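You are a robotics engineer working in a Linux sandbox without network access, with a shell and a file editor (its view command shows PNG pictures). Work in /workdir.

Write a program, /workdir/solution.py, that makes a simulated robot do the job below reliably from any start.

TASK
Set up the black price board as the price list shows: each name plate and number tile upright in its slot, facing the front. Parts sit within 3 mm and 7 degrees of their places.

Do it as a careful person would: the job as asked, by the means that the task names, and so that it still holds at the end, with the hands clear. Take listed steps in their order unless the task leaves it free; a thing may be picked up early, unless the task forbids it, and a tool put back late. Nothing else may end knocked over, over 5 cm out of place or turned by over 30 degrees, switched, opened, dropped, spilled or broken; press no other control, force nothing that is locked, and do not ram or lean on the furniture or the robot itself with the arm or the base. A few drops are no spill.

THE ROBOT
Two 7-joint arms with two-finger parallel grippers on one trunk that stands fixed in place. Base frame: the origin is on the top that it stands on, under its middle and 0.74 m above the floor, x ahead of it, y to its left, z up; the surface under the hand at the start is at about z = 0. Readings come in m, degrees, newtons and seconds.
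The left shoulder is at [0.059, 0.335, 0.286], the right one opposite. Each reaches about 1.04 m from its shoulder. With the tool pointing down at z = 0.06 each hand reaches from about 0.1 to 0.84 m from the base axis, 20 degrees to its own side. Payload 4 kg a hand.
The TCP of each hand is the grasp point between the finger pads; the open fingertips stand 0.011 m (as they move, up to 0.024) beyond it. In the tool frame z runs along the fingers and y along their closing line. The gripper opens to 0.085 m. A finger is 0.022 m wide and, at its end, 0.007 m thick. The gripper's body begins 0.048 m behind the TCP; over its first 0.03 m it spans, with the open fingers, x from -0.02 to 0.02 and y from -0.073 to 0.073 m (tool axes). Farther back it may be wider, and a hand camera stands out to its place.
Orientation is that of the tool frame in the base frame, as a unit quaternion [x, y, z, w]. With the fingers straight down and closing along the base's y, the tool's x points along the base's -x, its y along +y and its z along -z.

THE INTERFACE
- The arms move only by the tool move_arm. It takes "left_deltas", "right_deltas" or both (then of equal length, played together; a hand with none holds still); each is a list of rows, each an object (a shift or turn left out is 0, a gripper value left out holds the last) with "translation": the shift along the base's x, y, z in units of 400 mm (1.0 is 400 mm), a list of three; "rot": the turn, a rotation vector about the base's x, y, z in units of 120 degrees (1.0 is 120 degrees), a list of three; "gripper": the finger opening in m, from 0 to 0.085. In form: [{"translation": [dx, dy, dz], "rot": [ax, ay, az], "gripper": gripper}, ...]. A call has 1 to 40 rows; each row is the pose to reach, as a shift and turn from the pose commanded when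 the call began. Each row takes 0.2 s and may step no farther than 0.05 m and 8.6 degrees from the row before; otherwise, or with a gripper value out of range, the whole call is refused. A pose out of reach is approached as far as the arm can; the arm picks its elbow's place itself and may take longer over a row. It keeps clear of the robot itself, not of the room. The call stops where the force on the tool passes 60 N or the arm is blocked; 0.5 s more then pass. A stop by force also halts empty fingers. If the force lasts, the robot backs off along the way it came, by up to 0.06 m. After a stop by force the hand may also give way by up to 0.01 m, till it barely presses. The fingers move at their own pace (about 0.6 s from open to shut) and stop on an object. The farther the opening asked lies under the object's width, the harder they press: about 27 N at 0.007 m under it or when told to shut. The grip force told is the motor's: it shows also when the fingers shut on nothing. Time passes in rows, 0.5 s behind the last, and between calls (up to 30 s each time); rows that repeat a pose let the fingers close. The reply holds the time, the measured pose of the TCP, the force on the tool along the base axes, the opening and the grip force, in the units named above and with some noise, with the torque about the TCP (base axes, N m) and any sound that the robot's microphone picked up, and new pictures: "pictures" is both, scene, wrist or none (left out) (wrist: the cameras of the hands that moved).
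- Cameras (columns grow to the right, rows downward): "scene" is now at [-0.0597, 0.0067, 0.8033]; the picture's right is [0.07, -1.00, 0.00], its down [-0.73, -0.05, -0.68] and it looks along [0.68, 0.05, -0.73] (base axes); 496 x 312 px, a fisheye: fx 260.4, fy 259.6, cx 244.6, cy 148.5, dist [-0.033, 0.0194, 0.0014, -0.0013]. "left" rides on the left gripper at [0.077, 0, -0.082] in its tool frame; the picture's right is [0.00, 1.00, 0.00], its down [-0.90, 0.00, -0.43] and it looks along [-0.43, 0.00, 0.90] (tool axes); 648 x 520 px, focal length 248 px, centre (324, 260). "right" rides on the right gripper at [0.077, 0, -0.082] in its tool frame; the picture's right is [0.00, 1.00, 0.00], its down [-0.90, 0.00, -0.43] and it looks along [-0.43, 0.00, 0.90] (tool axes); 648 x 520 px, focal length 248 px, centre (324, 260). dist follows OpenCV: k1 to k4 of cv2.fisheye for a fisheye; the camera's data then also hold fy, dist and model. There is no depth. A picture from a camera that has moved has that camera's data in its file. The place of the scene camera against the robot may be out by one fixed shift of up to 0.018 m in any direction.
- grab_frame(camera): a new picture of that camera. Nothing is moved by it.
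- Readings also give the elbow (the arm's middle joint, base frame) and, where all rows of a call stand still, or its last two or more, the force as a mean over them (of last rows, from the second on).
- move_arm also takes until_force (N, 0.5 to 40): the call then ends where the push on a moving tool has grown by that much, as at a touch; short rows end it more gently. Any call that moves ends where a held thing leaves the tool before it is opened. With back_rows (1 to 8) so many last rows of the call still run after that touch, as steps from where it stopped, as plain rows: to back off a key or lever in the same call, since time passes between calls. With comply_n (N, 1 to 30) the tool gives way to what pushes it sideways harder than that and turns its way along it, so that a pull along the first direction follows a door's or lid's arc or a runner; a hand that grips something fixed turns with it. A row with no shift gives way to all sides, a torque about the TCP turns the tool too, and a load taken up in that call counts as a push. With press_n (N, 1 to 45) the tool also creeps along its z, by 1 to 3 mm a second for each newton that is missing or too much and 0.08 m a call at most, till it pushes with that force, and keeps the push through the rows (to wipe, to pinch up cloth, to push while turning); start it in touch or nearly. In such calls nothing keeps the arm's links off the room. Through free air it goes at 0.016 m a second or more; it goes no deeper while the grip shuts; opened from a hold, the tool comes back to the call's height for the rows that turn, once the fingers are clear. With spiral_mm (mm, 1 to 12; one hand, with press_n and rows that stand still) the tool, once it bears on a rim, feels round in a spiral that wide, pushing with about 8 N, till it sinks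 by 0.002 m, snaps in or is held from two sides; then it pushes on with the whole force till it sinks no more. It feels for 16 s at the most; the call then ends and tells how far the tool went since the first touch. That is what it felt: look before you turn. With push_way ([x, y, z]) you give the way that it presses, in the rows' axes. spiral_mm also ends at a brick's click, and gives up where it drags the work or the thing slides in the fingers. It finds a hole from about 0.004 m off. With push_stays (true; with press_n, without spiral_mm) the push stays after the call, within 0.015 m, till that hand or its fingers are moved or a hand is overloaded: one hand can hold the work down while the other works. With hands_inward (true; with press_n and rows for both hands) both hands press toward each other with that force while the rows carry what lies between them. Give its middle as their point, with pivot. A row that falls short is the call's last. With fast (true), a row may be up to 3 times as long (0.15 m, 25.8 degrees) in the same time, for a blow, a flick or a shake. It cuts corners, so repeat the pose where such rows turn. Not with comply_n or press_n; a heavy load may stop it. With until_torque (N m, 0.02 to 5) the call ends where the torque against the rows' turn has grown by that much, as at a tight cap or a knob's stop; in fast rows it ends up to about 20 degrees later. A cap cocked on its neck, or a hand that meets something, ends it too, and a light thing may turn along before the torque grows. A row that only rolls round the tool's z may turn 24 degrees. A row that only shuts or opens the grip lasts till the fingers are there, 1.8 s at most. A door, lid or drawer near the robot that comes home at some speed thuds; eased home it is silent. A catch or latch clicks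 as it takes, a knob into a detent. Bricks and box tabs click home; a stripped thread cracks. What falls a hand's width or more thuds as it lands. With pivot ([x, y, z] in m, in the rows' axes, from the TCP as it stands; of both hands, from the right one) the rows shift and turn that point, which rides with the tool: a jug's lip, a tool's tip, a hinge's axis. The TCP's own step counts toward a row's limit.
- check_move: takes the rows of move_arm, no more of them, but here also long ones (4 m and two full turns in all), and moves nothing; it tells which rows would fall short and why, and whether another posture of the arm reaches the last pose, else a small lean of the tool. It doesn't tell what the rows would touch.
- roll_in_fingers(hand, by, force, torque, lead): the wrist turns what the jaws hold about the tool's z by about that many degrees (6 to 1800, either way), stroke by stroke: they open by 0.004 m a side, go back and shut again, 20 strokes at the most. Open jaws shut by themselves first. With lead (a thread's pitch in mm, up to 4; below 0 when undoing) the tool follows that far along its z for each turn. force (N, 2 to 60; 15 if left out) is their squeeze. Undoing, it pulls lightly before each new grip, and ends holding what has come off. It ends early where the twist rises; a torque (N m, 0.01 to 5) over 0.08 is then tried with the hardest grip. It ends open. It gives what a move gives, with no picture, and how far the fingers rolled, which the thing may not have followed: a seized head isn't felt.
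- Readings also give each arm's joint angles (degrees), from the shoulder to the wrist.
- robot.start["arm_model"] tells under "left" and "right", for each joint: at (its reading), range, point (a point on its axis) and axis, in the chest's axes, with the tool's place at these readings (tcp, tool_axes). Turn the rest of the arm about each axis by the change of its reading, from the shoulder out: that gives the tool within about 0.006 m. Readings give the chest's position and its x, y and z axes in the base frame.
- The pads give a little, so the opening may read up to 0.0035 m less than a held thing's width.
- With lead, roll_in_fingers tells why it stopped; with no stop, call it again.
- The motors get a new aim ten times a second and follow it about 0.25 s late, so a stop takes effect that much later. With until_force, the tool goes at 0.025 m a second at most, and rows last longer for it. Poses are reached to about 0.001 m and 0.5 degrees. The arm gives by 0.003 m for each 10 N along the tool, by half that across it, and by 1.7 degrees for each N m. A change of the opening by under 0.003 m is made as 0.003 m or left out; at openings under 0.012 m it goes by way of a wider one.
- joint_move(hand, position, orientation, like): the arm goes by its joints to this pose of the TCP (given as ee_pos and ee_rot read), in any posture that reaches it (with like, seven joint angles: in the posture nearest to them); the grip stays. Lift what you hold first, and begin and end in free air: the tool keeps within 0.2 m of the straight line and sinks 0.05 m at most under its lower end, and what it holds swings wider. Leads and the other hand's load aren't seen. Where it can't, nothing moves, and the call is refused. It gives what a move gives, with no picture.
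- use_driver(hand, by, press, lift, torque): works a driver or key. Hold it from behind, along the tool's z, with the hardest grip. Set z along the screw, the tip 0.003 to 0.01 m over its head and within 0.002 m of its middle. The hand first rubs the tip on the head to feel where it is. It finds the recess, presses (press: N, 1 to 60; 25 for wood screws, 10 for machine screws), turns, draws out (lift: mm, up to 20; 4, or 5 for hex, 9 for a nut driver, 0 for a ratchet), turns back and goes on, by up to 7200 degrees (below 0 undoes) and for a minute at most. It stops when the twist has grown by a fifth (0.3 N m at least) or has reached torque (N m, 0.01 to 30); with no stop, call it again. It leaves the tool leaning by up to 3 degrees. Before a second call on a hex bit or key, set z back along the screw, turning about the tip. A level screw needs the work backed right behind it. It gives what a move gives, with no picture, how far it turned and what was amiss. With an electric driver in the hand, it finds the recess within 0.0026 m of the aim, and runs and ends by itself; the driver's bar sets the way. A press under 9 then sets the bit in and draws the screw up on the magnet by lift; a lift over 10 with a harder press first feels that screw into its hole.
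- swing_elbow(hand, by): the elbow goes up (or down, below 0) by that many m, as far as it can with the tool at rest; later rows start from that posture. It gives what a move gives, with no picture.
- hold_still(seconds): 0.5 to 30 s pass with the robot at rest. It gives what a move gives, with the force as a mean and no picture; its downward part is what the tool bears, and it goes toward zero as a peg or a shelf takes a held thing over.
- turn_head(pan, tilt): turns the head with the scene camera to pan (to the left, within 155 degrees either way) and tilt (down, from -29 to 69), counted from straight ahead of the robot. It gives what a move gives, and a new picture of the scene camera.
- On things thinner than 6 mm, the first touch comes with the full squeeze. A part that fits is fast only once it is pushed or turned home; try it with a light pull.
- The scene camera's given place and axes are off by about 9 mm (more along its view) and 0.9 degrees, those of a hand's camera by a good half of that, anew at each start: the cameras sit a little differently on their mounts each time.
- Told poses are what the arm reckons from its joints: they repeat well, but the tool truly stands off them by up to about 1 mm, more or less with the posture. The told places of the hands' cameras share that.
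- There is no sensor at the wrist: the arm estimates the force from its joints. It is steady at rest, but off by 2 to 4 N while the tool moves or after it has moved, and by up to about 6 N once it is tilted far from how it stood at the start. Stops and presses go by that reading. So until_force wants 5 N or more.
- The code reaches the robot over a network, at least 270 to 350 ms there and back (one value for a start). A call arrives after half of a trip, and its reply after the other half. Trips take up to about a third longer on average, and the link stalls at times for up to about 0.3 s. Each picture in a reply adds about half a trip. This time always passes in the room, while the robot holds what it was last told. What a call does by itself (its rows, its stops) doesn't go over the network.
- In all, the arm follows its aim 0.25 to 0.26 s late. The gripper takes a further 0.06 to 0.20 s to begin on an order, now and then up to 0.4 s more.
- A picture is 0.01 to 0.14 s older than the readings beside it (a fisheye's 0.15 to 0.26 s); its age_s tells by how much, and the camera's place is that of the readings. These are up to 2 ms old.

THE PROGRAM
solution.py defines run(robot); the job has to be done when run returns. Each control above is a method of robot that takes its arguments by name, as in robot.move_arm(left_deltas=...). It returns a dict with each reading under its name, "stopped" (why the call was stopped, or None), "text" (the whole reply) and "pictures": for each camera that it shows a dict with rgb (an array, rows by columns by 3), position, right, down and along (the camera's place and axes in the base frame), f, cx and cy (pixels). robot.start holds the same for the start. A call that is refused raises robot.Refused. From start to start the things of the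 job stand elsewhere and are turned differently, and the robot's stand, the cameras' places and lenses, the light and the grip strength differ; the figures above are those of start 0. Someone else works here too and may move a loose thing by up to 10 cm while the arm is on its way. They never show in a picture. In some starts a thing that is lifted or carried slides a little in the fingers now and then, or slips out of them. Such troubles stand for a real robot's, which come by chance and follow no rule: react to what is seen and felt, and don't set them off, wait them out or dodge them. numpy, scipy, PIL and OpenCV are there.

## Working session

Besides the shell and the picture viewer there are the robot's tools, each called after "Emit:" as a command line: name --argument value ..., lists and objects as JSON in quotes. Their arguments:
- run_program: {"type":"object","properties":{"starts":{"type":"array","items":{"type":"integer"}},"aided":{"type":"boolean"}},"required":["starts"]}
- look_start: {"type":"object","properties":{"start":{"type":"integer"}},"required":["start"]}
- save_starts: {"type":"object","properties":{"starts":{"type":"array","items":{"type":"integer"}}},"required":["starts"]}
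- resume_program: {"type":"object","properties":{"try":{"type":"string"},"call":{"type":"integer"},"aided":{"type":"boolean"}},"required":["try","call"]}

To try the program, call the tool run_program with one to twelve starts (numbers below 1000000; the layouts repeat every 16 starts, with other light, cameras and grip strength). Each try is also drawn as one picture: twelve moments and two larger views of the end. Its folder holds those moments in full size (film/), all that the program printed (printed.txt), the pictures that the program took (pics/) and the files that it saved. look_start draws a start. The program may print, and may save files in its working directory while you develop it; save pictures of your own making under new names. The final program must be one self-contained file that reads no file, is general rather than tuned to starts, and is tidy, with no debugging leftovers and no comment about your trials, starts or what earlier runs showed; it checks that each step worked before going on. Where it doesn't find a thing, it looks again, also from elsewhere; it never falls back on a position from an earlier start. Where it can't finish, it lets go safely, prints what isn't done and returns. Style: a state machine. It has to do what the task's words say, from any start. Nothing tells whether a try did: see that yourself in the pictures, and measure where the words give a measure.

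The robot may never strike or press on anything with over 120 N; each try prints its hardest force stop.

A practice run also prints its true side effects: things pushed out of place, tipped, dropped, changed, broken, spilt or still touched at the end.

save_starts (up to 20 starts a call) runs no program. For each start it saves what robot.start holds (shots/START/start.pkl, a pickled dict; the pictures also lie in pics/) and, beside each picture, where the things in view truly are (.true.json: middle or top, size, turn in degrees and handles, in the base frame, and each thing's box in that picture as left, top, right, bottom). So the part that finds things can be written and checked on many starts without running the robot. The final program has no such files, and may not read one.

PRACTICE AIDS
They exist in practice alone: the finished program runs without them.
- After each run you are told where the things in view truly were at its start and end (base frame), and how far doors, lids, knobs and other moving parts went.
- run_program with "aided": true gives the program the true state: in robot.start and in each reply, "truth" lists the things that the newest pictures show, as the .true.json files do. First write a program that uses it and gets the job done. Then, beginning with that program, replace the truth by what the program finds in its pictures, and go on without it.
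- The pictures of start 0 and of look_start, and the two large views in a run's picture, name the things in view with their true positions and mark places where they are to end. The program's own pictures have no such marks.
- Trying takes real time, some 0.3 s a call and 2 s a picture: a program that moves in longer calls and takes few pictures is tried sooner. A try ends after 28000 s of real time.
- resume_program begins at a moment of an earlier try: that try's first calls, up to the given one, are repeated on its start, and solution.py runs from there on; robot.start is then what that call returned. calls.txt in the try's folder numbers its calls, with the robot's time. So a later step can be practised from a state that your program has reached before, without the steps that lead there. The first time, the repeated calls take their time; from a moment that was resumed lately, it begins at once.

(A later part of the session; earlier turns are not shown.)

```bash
    CARRY = auto()
    AIM = auto()
    INSERT = auto()
    RELEASE = auto()
    SEEK = auto()
    FETCH = auto()
    SHOW = auto()
    HAND_OVER = auto()
    GIVE_UP = auto()
    INSPECT = auto()
    FINISH = auto()
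    DONE = auto()


class Job(Workplace):
    """Each state has a method of its name, which checks its step and returns the next state."""
    TRIES = 10  # failed steps after which a part is given up

    def __init__(self, robot):
        super().__init__(robot)
        self.wanted = {}
        self.queue = []
        self.transfer = None
        self.right = set()  # the board's slots that have been seen to be as the list shows
        self.failures = Counter()
        self.random = np.random.default_rng(0)

    def run(self):
        state = State.SURVEY
        while state is not State.DONE:
            try:
                state = getattr(self, state.name.lower())()
            except (Trouble, self.robot.Refused) as trouble:
                print(f"{state.name}: {trouble}")
                state = self.after_failure(state)
        undone = [slot.name for slot in self.board.slots if slot not in self.right]
        print("Not done: " + ", ".join(undone) if undone else "The board is set up as the list shows.")

    def after_failure(self, state):
        self.failures[state] += 1
        again = self.failures[state] < 3
        if state in (State.SURVEY, State.CALIBRATE, State.READ, State.INSPECT):
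            return state if again else State.FINISH
        if state in (State.GIVE_UP, State.FINISH):
            return state if again else State(state.value + 1)
        transfer = self.transfer
        transfer.failures += 1
        if transfer.arm and transfer.arm.span and not transfer.arm.holds:
            transfer.pose = transfer.arm.pose
        if transfer.failures > self.TRIES:
            return State.GIVE_UP
        if transfer.arm and transfer.arm.holds:
            in_order = state not in (State.FETCH, State.SHOW, State.HAND_OVER)
            return State.CARRY if in_order and transfer.failures % 2 else State.SHOW
        return State.CHOOSE if transfer.source else State.SEEK

    def varied(self, choices):
        """Choices by their cost, which chance blurs more with each failure, so that others get their turn."""
        return cheapest((cost + self.random.normal(0, 0.04 * self.transfer.failures), *rest) for cost, *rest in choices)

    def take(self, arm, part):
        """Shut the fingers on the part at this pose."""
        transfer = self.transfer
        grip = squared(inv(part) @ arm.pose)
        arm.shut_on(span_of(grip, transfer.width), apply(inv(grip), box_points(*box(part_size(transfer.width))[0], 0.04)))
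        transfer.arm, transfer.grip, transfer.checked = arm, grip, False

    # ---- getting ready

    def survey(self):
        for arm, thing in itertools.product(self.arms, self.things):
            if thing.pose is None:
                self.sight(arm, thing)
        for arm in self.arms:
            arm.open()
        for thing in reversed(self.things):
            if thing.pose is None:
                self.locate(thing)
        return State.CALIBRATE

    def board_sightings(self, arm):
        """Pictures of the board in several postures, each with the board's pose in it."""
        sightings = []
        for roll, along, lean in ((-100, 0.06, 0), (-50, -0.06, 18), (0, 0, 0), (50, 0.06, 18), (100, -0.06, 0)):
            middle = apply(self.board.pose, (along, 0, 0.05))
            outward = unit((middle - arm.shoulder) * (1, 1, 0))
            choices = []
            for tilt in np.radians((lean, lean + 15, -lean)):
                toward = outward * np.sin(tilt) - (0, 0, np.cos(tilt))
                yaw = 180 + np.degrees(np.arctan2(outward[1], outward[0])) + roll
                tool = at_least(eye(middle - 0.26 * toward, toward, yaw), PASS)
                choices.append((self.cramp(arm, tool), tool))
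            cost, tool = cheapest(choices)[0]
            if cost < 1 and self.gets_to(arm, tool):
                arm.look()
                if self.sight(arm, self.board):
                    sightings.append((arm.view, self.board.pose))
        return sightings

    def calibrate(self):
        """Find how each camera sits on its hand."""
        for arm in self.arms:
            if arm.calibrated:
                continue
            sightings = self.board_sightings(arm)
            if len(sightings) < 3:
                self.locate(self.board)
                raise Trouble(f"the {arm.side} camera has seen too little of the board")
            mount = camera_mount(sightings)
            places = [view.tool @ mount @ inv(view.camera) @ pose for view, pose in sightings]
            if any(np.any(gap(place, places[-1]) > (0.002, 0.8)) for place in places):
                raise Trouble(f"the {arm.side} camera's pictures of the board disagree")
            arm.mount, arm.calibrated, self.board.pose = mount, True, places[-1]
        return State.READ

    def read(self):
        """Match what the list shows for each slot with a part in the racks."""
        view = next(self.front_views(self.price_list, 0.14, (0.4, 0.2), 0.36), None)
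        if view is None:
            raise Trouble("the price list cannot be read")
        self.wanted = {slot: listed_look(view, self.price_list.pose, slot) for slot in self.board.slots}
        self.queue = self.match(self.plate_rack) + self.match(self.number_rack)
        return State.CHOOSE

    def match(self, rack):
        width = rack.slots[0].width
        goals = [slot for slot in self.board.slots if slot.width == width]
        wanted = np.array([self.wanted[slot] for slot in goals])
        likeness = np.zeros((len(goals), len(rack.slots)))
        for view in self.front_views(rack, 0.07, (rack.width, rack.rows * rack.run), 0.27):
            looks = np.array([part_look(view, slot.pose, width) for slot in rack.slots])
            likeness = np.maximum(likeness, wanted @ looks.T)
            rows, columns = linear_sum_assignment(likeness, maximize=True)
            chosen, (second, best) = likeness[rows, columns], np.sort(likeness).T[-2:]
            if np.all((chosen > np.maximum(best - 0.06, 0.86)) | (chosen > np.maximum(second + 0.15, 0.75))):
                return [Transfer(rack.slots[column], goals[row]) for row, column in zip(rows, columns)]
        raise Trouble(f"the parts in the {rack.name} cannot be matched with the list")

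    # ---- from slot to slot

    def grips(self, source, target):
        """The ways to take a part from slot to slot, easiest first: (cost, arm, grip)."""
        choices = []
        for arm, side, lean in itertools.product(self.arms, (0, 180), range(-24, 25, 8)):
            grip = grip_on(side, lean)
            pick, place = source.pose @ grip, target.pose @ grip
            way = at_least(pick, PASS), pick, at_least(pick, CARRY), at_least(place, CARRY), place
            end_hidden = abs((grip @ MOUNT)[0, 3]) < source.width / 2 + 0.01
            cost = (max(map(arm.strain, way)) + 0.4 * (lean / 24) ** 2 + 0.5 * end_hidden
                    + gap(arm.pose, pick) @ (0.2, 0.0002))
            choices.append((cost, arm, grip))
        return cheapest(choices)

    def stations(self):
        """The slots to which the part can go next, with the cost of the rest of its way from there."""
        goal = self.transfer.goal
        free = [slot for slot in self.slots if slot.width == goal.width and not slot.filled and slot is not goal]
        return [(0, goal)] + [(0.7 + self.grips(slot, goal)[0][0] / 2, slot) for slot in free]

    def choose(self):
        """Take up the next part. If no one grip suits both ends of its way, it stops over in a free slot."""
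        if not self.queue:
            return State.INSPECT
        transfer = self.transfer = self.queue[0]
        self.clear_hands()
        choices = [(cost + onward, arm, grip, slot)
                   for onward, slot in self.stations() for cost, arm, grip in self.grips(transfer.source, slot)]
        for _, transfer.arm, transfer.grip, transfer.target in self.varied(choices)[:15]:
            self.park(self.other(transfer.arm))
            if all(transfer.arm.reaches(transfer.tool_at(slot)) for slot in (transfer.source, transfer.target)):
                return State.APPROACH
        raise Trouble("no hand reaches both the part and its slot")

    def approach(self):
        """Bring a hand above the part and see that its stand is still there."""
        transfer = self.transfer
        self.travel(transfer.arm, at_least(transfer.tool_at(transfer.source), PASS))
        transfer.arm.look()
        self.confirm(transfer.arm, transfer.source.stand)
        transfer.arm.expect(at_least(transfer.tool_at(transfer.source), PASS), (0.008, 3))
        return State.PICK

    def pick(self):
        transfer = self.transfer
        arm, source, above = transfer.arm, transfer.source, (0, 0, 0.03)
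        arm.feel_to(transfer.tool_at(source, above))
        arm.look()
        self.confirm(arm, source.stand)
        arm.expect(transfer.tool_at(source, above))
        if not arm.feel_to(transfer.tool_at(source)):
            raise Trouble("the fingers met something above the part")
        arm.expect(transfer.tool_at(source))
        source.filled, transfer.source = False, None
        self.take(arm, source.pose)
        arm.go_to(raised(arm.pose, DEPTH + 0.004), pace=0.005)
        return State.CARRY

    def look_past_part(self):
        """Take a picture, renew the grip and the pose of the stand ahead from it."""
        transfer = self.transfer
        view = transfer.arm.look()
        found = held_part(view, view.tool @ inv(transfer.grip), transfer.width)
        if found.share > 0.58:
            transfer.grip = inv(found.pose) @ view.tool
        elif not transfer.checked:
            raise Trouble("the part does not show between the fingers")
        view.mask(view.tool @ inv(transfer.grip), part_size(transfer.width) + (0.003, 0.003, 0))
        self.confirm(transfer.arm, transfer.target.stand)

    def carry(self):
        """Bring the part above its slot and see that the stand is still there."""
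        transfer = self.transfer
        if not self.gets_to(transfer.arm, at_least(transfer.tool_at(transfer.target), CARRY)):
            raise Trouble("there is no way to the slot")
        self.look_past_part()
        transfer.arm.expect(at_least(transfer.tool_at(transfer.target), CARRY), (0.01, 4))
        return State.AIM

    def aim(self):
        """Just in front of the slot, measure both the slot and the part's place in the fingers in one picture."""
        transfer = self.transfer
        arm, target, before = transfer.arm, transfer.target, (0, -0.016, DEPTH + 0.012)
        arm.go_to(at_least(transfer.tool_at(target, before), arm.pose[2, 3]))
        if not arm.feel_to(transfer.tool_at(target, before)):
            raise Trouble("the part met something above its slot")
        self.look_past_part()
        arm.expect(transfer.tool_at(target, before), (0.008, 3))
        return State.INSERT

    def insert(self):
        transfer = self.transfer
        arm, target = transfer.arm, transfer.target
        for height in (0.009, 0.007, 0.005):
            if not arm.feel_to(transfer.tool_at(target, (0, 0, DEPTH + height))):
                raise Trouble("the part met something above its slot")
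            part = arm.pose @ inv(transfer.grip)
            if abs(np.radians(yaw_of(inv(target.pose) @ part))) * target.width / 2 < 0.00025:
                break
        foot = (0, 0, -TALL / 2)
        way = apply(target.pose, foot) - apply(part, foot) - (0, 0, 0.001)
        arm.feel_to(frame(way) @ arm.pose, pace=0.0025, force=6)
        if not transfer.seated():
            arm.feel_round()
        if not transfer.seated():
            raise Trouble("the part did not go into its slot")
        return State.RELEASE

    def release(self):
        """Let go, and see that the part stands in its slot."""
        transfer = self.transfer
        arm, target = transfer.arm, transfer.target
        transfer.pose = target.pose
        arm.open()
        arm.rise(PASS)
        if not stands_in(arm.look(), target):
            views = itertools.islice(self.front_views(target.stand, 0.07, (target.stand.width, 0.18), 0.27), 3)
            if not any(stands_in(view, target) for view in views):
                raise Trouble("the part does not stand in its slot")
        target.filled, transfer.source = True, target
        if target is transfer.goal:
            self.queue.remove(transfer)
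        return State.CHOOSE

    # ---- getting back a part that has fallen

    def clear_hands(self):
        """Open the hands that hold nothing, and draw them back from whatever they are at."""
        for arm in self.arms:
            if not arm.holds:
                if gap(arm.pose, self.other(arm).pose)[0] < 0.12 or arm.opening != OPEN:
                    arm.withdraw(0.07)
                    arm.rise(PASS)
                arm.open()

    def seek(self):
        """Look over ever more of the table around where the part was lost, and closely at each sign of it."""
        transfer = self.transfer
        colour = self.wanted[transfer.goal] if transfer.width == PLATE else None
        self.clear_hands()
        views, lost = [], transfer.pose[:3, 3] * (1, 1, 0) + (0, 0, 0.04)
        for radius, count in ((0.1, 3), (0.2, 6), (0.35, 8)):
            for aside in ring(radius, self.random.uniform(0, 360) + np.arange(count) * 360 / count):
                spot = lost + (*aside, 0.12)
                views += self.seeking_views(spot, [-aside / 4], 0.27, 0.2, colour)
            for spot in likely_spots(views, lost, radius + 0.18):
                slants = np.r_[[(0, 0)], ring(0.5, (0, 120, 240, 60, 180, 300)), ring(0.25, (0, 120, 240))]
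                close = list(itertools.islice(self.seeking_views(spot, slants, 0.23, 0.12, colour), 4))
                found = find_part(close, transfer.width, spot) if len(close) > 1 else None
                if found and found.share > 0.55 and found.matched.sum() > 70:
                    transfer.pose = found.pose
                    return State.FETCH
        raise Trouble("the part that has fallen is not to be seen")

    def free_grips(self):
        """The grips for which the fallen part leaves room, the best first: (cost, arm, grip, opening)."""
        part, width = self.transfer.pose, self.transfer.width
        relief, itself = Relief(self.solids(0.008), part[:3, 3]), [(np.eye(4), box(part_size(width)))]
        steep = [(cost + 0.6 * (1 + (part @ grip)[2, 2]) + extra, grip, play)
                 for cost, grip in all_grips(width) if (part @ grip)[2, 2] < -0.3
                 for extra, play in ((0, 0.016), (0.15, 0.007))]
        choices = []
        for cost, grip, play in cheapest(steep):
            if choices and cost > min(choice[0] for choice in choices) + 0.2:
                break
            tool, span = part @ grip, span_of(grip, width)
            points = closing_in(span, span + play)
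            if relief.headroom(apply(tool, points)) > 0.001 and clearance(apply(grip, points), itself) > -0.0005:
                for arm in self.arms:
                    strain = max(arm.strain(tool), self.cramp(arm, at_least(backed(tool, 0.03), CARRY)))
                    choices.append((cost + strain, arm, grip, span + play))
        return self.varied(choices)

    def fetch(self):
        """Pick the fallen part up, by its faces or its edges."""
        transfer = self.transfer
        for _, arm, grip, opening in self.free_grips()[:12]:
            tool = transfer.pose @ grip
            self.park(self.other(arm))
            if arm.reaches(tool) and self.gets_to(arm, at_least(backed(tool, 0.03), CARRY)):
                break
        else:
            raise Trouble("no hand can get hold of the part that has fallen")
        view = arm.look()
        view.depth = view.depth_of(self.solids())
        found = fit([view], part_model(transfer.width), transfer.pose, (0.001, 0.001, 0.001, 0.5, 0.5, 0.5))
        if len(found.marks) > 15 and found.share < 0.35:
            raise Trouble("the part is not where it had been")
        arm.open(opening)
        if not (arm.feel_to(backed(tool, 0.03)) and arm.feel_to(tool, pace=0.003, force=6)):
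            arm.expect(tool, (0.0025, 2))
        self.take(arm, transfer.pose)
        arm.feel_to(raised(arm.pose, 0.03), force=15)
        return State.SHOW

    def see_in_hand(self):
        """A picture by the free hand's camera, and the fit of the held part in it."""
        transfer = self.transfer
        holder, view = transfer.arm, self.other(transfer.arm).look()
        view.depth = view.depth_of([(holder.pose, hand_boxes(holder.span))])
        return view, shown_part(view, holder.pose, transfer.grip, transfer.width)

    def placings(self, arm, grip, stations):
        """Where a part can be set down with this grip: (cost, slot)."""
        return [(onward + max(arm.strain(slot.pose @ grip), arm.strain(at_least(slot.pose @ grip, CARRY))), slot)
                for onward, slot in stations if by_the_top(grip, self.transfer.width)]

    def show(self):
        """Show the part to the other hand's camera, to see how it sits in the fingers and where its print is."""
        transfer = self.transfer
        holder = transfer.arm
        self.clear_hands()
        for side in (0, 180):
            hand, poses = (transfer.grip, hand_boxes(holder.span)), []
            for slant, roll in itertools.product(ring(0.6, range(0, 360, 60)), range(0, 360, 90)):
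                face = frame(turn=(0, 0, side)) @ frame(turn=(90, 0, 0))
                tool = face @ eye(0.17 * unit(np.array([*-slant, 1])), (*slant, -1), roll)
                points = apply(face, grid(np.linspace(-0.4, 0.4, 5) * transfer.width, np.linspace(-0.02, 0.02, 5), [0.004]))
                hidden = np.mean(first_hit(points, (tool @ MOUNT)[:3, 3] - points, [hand]) < 1)
                if clearance(apply(tool, self.other(holder).outline), [hand]) > 0.03:
                    poses.append((3 * hidden, tool))
            self.meet(holder, transfer.grip, self.varied(poses)[:10])
            view, found = self.see_in_hand()
            if found.share > 0.5:
                upright = printed_way(view, found.pose, transfer.width)
                transfer.grip = inv(found.pose if upright is None else upright) @ holder.pose
                if upright is not None:
                    transfer.checked = True
                    return self.set_out()
        raise Trouble("the print on the part does not show")

    def set_out(self):
        """Choose a slot for the part in the hand, or else a new grip."""
        transfer = self.transfer
        self.park(self.other(transfer.arm))
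        for cost, transfer.target in self.varied(self.placings(transfer.arm, transfer.grip, self.stations()))[:4]:
            if cost < 2 and transfer.arm.reaches(transfer.tool_at(transfer.target)):
                return State.CARRY
        return State.HAND_OVER

    def second_grips(self):
        """Grips by the faces that keep clear of the hand that holds the part: (cost, grip)."""
        transfer = self.transfer
        holder, stations = transfer.arm, self.stations()
        boxes = np.r_[hand_boxes(holder.span), hand_boxes(holder.opening)]
        choices = [(cost + min([2.5] + [placing for placing, _ in self.placings(self.other(holder), grip, stations)])
                    + 0.5 * (1 - abs(grip[2, 2])), grip)
                   for cost, grip in all_grips(transfer.width) if span_of(grip, transfer.width) == THICK]
        points = closing_in(THICK, OPEN)
        clear = ((cost, grip) for cost, grip in self.varied(choices)
                 if clearance(apply(grip, points), [(transfer.grip, boxes)]) > 0.003)
        return list(itertools.islice(clear, 8))

    def hand_over(self):
        """Pass the part to the other hand, which takes it by the top if there is room."""
        transfer = self.transfer
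        giver, taker = transfer.arm, self.other(transfer.arm)
        ready = self.meet(giver, transfer.grip, [(cost, backed(grip, 0.1)) for cost, grip in self.second_grips()])
        grip = backed(ready, -0.1)
        _, found = self.see_in_hand()
        if found.share < 0.45 or gap(found.pose, giver.pose @ inv(transfer.grip))[0] > 0.004:
            raise Trouble("the part has moved in the fingers")
        if not (taker.feel_to(backed(found.pose @ grip, 0.03)) and taker.feel_to(found.pose @ grip, force=6)):
            raise Trouble("the hands met before the part was reached")
        self.take(taker, found.pose)
        giver.withdraw(0.08)
        giver.open()
        return self.set_out() if by_the_top(transfer.grip, transfer.width) else State.SHOW

    # ---- the end

    def put_down(self, arm):
        """Lay what a hand holds on a free spot of the table."""
        choices = []
        for x, y, yaw in grid(np.arange(0.12, 0.5, 0.04), np.arange(-0.56, 0.6, 0.04), (0, 120, 240)):
            tool = frame((x, y, 0.07), (0, 0, yaw)) @ DOWN
            room = clearance(apply(tool, arm.outline), self.solids()[1:])
            choices.append((arm.strain(tool) - 20 * min(room, 0.08), tool))
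        for _, tool in cheapest(choices)[:8]:
            if self.gets_to(arm, at_least(tool, 0.3)):
                arm.feel_to(raised(tool, -0.05))
                arm.open(arm.opening)
                return
        raise Trouble("there is no free spot to put the part on")

    def give_up(self):
        """Leave this part and go on with the others."""
        self.clear_hands()
        if self.transfer.arm and self.transfer.arm.holds:
            self.put_down(self.transfer.arm)
        self.queue.remove(self.transfer)
        return State.CHOOSE

    def inspect(self):
        """See from the front that each slot shows what the list does."""
        filled = {slot for slot in self.board.slots if slot.filled}
        for view in self.front_views(self.board, 0.07, (0.36, 0.18), 0.3):
            self.right |= {slot for slot in filled if self.wanted[slot] @ part_look(view, slot.pose, slot.width)
                           > (0.97 if slot.width == PLATE else 0.75)}
            if self.right == filled:
                break
        return State.FINISH

    def finish(self):
        self.clear_hands()
        for arm in self.arms:
            if arm.holds:
                self.put_down(arm)
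            self.park(arm)
        return State.DONE


def run(robot):
    Job(robot).run()
E
python3 - <<'E'
s=open('p1_vision.py').read()
s=s.replace("import itertools\n","import itertools\nfrom collections import Counter\nfrom contextlib import suppress\n")
s=s.replace('''        return frame((self.x, y, top - DEPTH + TALL / 2))
''','''        return frame((self.x, y, top - DEPTH + TALL / 2))

    @property
    def pose(self):
        return self.stand.pose @ self.seat

    @property
    def column(self):
        return [slot for slot in self.stand.slots if slot.row == self.row].index(self)

    @property
    def name(self):
        return f"{f'digit {self.column}' if self.column else 'name plate'} of step {self.row + 1} from below"
''')
s=s.replace('''    column = [other for other in slot.stand.slots if other.row == slot.row].index(slot) - 1
    place = frame((PriceList.DIGITS[column],''','''    place = frame((PriceList.DIGITS[slot.column - 1],''')
s=s.replace('''# ---------------------------------------------------------------- reading
''','''def held_part(view, guess, width):
    """Fit a part in the fingers of the camera's own hand, which sees it edge on; it may have slid down."""
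    model, sideways, none = part_model(width), np.linspace(-0.003, 0.003, 25), [0]
    start = sweep(view, model, guess, grid(none, sideways, none, none, none, none), False)
    slides = grid(sideways[::2], none, np.arange(-0.02, 0.0041, 0.0005), none, range(-2, 3), none)
    return best_fit(fit([view], model, guess, (0.0007, 0.002, 0.006, 0.5, 0.3, 0.5), pose, False, (2.5, 2, 2))
                    for pose in (guess, sweep(view, model, start, slides, False)))


def shown_part(view, tool, grip, width):
    """Fit a part in the other hand; it may have shifted and turned between the finger pads."""
    model, guess, axes = part_model(width), tool @ inv(grip), grip[:3, :3]
    shifts = np.arange(-0.016, 0.0161, 0.001)
    slides = grid(shifts, [0], shifts, [0], range(-18, 19, 2), [0])
    start = sweep(view, model, guess, (slides.reshape(-1, 2, 3) @ axes.T).reshape(-1, 6))
    closing = np.abs(axes[:, 1])
    spread = np.r_[0.005 - 0.004 * closing, 1 + 4 * closing]
    return best_fit(fit([view], model, pose, spread, reaches=(5, 3, 2, 1.5)) for pose in (guess, start))


def stands_in(view, slot):
    """Whether a picture shows a part seated in this slot."""
    view.depth = view.depth_of([slot.stand.solid()])
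    found = fit([view], part_model(slot.width), slot.pose, (0.0007, 0.001, 0.002, 1, 0.5, 0.5))
    return found.share > 0.5 and np.all(gap(found.pose, slot.pose) < (0.003, 5))


# ---------------------------------------------------------------- reading
''')
g='''def gap(pose, other):
    """Distance and angle between two poses."""
    six = shift_and_turn(inv(pose) @ other)
    return np.array([norm(six[:3]), norm(six[3:])])


'''
s=s.replace("def unit(vectors):",g+"def unit(vectors):")
open('p1_vision.py','w').write(s)
s=open('p2_arm.py').read(); assert g in s; s=s.replace(g,''); open('p2_arm.py','w').write(s)
E
./build.sh
cat > t_f.py <<'E'
from t_drop import *
import time,os
DD=list(drops())
class R: start=pickle.load(open('/workdir/shots/0/start.pkl','rb'))
def mkjob(D):
    job=Job(R)
    for a,b in zip(job.things,D['things']):
        a.pose=b.pose
        for s,t in zip(getattr(a,'slots',[]),getattr(b,'slots',[])): s.filled=t.filled
    for a in job.arms: a.reading[f'{a.side}_width']=OPEN
    job.transfer=Transfer(None,[s for s in job.board.slots if s.width==D['width'] and not s.filled][0]); return job
if __name__=='__main__':
  P=pickle.load(open('poses.pkl','rb')) if os.path.exists('poses.pkl') else {}
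  for i,D in enumerate(DD):
    job=mkjob(D); c=np.array(D['true']['centre'])
    if i not in P:
        V=[view(D['run'],k)[0] for k in D['ks']]
        for v in V: v.depth=v.depth_of(job.solids()); v.signs=part_signs(v,job.fixtures(),D['want'] if D['width']>.1 else None)
        f=find_part(V,D['width'],c+(0,0,.01)); P[i]=f.pose if norm(f.pose[:3,3]-c)<.004 else None
        if P[i] is None and D['true']['foot_top_z']==[0,.008]: P[i]=frame(c,(0,0,D['true']['yaw']))@frame(turn=(90,0,0))
        pickle.dump(P,open('poses.pkl','wb'))
    if P[i] is None: print(i,'no pose'); continue
    job.transfer.pose=P[i]; t0=time.time(); G=job.free_grips(); t1=time.time(); line=f"{i} {D['name']} tilt {D['true']['tilt']} n={len(G)} {t1-t0:.1f}s"
    if G:
        c,arm,g,o=G[0]; line+=f" cost {c:.2f} {arm.side} span {span_of(g,D['width'])} open {o:.3f} lean {np.degrees(np.arccos(-(P[i]@g)[2,2])):.0f} top {by_the_top(g,D['width'])}"
        arm.span=span_of(g,D['width']); arm.opening=round(o,3); job.transfer.arm=arm
        if not(by_the_top(g,D['width']) or by_the_top(frame(turn=(0,180,0))@g,D['width'])):
          for T in (np.eye(4),frame(turn=(0,180,0))):
            job.transfer.grip=T@g; S=job.second_grips(); line+=" | %.2f %s %s"%(S[0][0],by_the_top(S[0][1],D['width']),np.round(apply(S[0][1],(0,0,.024))*1000)) if S else ' | none'
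          line+=' %.1fs'%(time.time()-t1)
    print(line,flush=True)
E
python3 t_f.py
```

```text
1748 ../solution.py
0 feta tilt 0 n=300 0.6s cost 0.12 left span 0.008 open 0.024 lean 0 top True
1 gouda tilt 0 n=302 0.3s cost 0.12 right span 0.008 open 0.024 lean 1 top True
2 three tilt 79 n=56 0.8s cost 0.40 left span 0.04 open 0.056 lean 13 top False | 0.33 True [ 5.  0. 18.] | 0.24 True [ 3.  0. 14.] 1.1s
3 no pose
4 eight tilt 90 n=18 1.1s cost 0.67 left span 0.06 open 0.076 lean 10 top False | 2.82 False [11.  0. -8.] | 2.82 False [-11.   0.  -8.] 13.0s
5 brie tilt 90 n=0 0.8s
6 five tilt 90 n=134 0.5s cost 0.34 right span 0.06 open 0.076 lean 2 top False | 2.91 False [-8.  0. -1.] | 2.91 False [-8.  0. -1.] 21.6s
7 gouda tilt 77 n=0 0.8s
8 three tilt 0 n=408 0.5s cost 0.12 left span 0.008 open 0.024 lean 0 top True
9 brie tilt 77 n=0 0.8s
10 zero tilt 90 n=0 1.4s
11 feta tilt 4 n=304 0.4s cost 0.13 right span 0.008 open 0.024 lean 4 top True
12 no pose
13 seven tilt 90 n=228 0.4s cost 0.12 left span 0.008 open 0.024 lean 1 top False | 0.27 True [ 0.  0. 19.] | 0.21 True [ 1.  0. 15.] 1.7s
14 two tilt 90 n=376 0.5s cost 0.15 left span 0.008 open 0.024 lean 12 top False | 0.21 True [ 1.  0. 15.] | 0.21 True [ 1.  0. 15.] 1.9s
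15 gouda tilt 90 n=254 0.4s cost 0.33 left span 0.06 open 0.076 lean 13 top False | 0.32 True [32.  0.  7.] | 0.29 True [-27.   0.  10.] 3.3s
16 brie tilt 94 n=262 0.9s cost 1.69 left span 0.06 open 0.076 lean 4 top False | 0.32 True [32.  0.  7.] | 0.24 True [-19.   0.  10.] 3.0s
17 no pose
18 two tilt 0 n=392 0.4s cost 0.12 left span 0.008 open 0.024 lean 0 top True
19 five tilt 0 n=72 0.6s cost 0.41 left span 0.04 open 0.056 lean 24 top False | 2.62 False [ 0.  0. -7.] | 0.15 True [-2.  0. 10.] 2.4s
20 zero tilt 90 n=136 0.6s cost 0.35 left span 0.06 open 0.076 lean 12 top False | 2.76 False [  8.   0. -11.] | 2.76 False [ -8.   0. -11.] 10.1s
21 feta tilt 0 n=304 0.3s cost 0.12 right span 0.008 open 0.024 lean 0 top True
22 nine tilt 90 n=20 1.3s cost 0.95 left span 0.04 open 0.056 lean 10 top False | 0.17 True [ 2.  0. 10.] | 0.15 True [-2.  0. 10.] 1.3s
23 brie tilt 90 n=152 0.7s cost 0.64 right span 0.06 open 0.076 lean 11 top False | 0.40 True [34.  0. 18.] | 0.29 True [27.  0. 10.] 3.5s
24 feta tilt 0 n=304 0.4s cost 0.12 right span 0.008 open 0.024 lean 1 top True
25 gouda tilt 0 n=304 0.3s cost 0.12 right span 0.008 open 0.024 lean 1 top True
26 zero tilt 90 n=0 1.4s
27 eight tilt 0 n=404 0.4s cost 0.12 left span 0.008 open 0.024 lean 0 top True
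28 no pose
29 no pose
30 five tilt 0 n=396 0.4s cost 0.12 left span 0.008 open 0.024 lean 1 top True
31 gouda tilt 0 n=304 0.4s cost 0.12 right span 0.008 open 0.024 lean 1 top True
32 five tilt 0 n=392 0.4s cost 0.12 right span 0.008 open 0.024 lean 1 top True
33 eight tilt 90 n=16 1.4s cost 0.91 right span 0.04 open 0.047 lean 3 top False | 0.18 True [-0.  0.  7.] | 0.15 True [ 2.  0. 10.] 1.2s
34 two tilt 0 n=412 0.4s cost 0.12 right span 0.008 open 0.024 lean 1 top True
35 feta tilt 0 n=280 0.3s cost 0.12 right span 0.008 open 0.024 lean 0 top True
36 five tilt 90 n=0 1.9s
37 four tilt 90 n=0 1.3s
38 no pose
```

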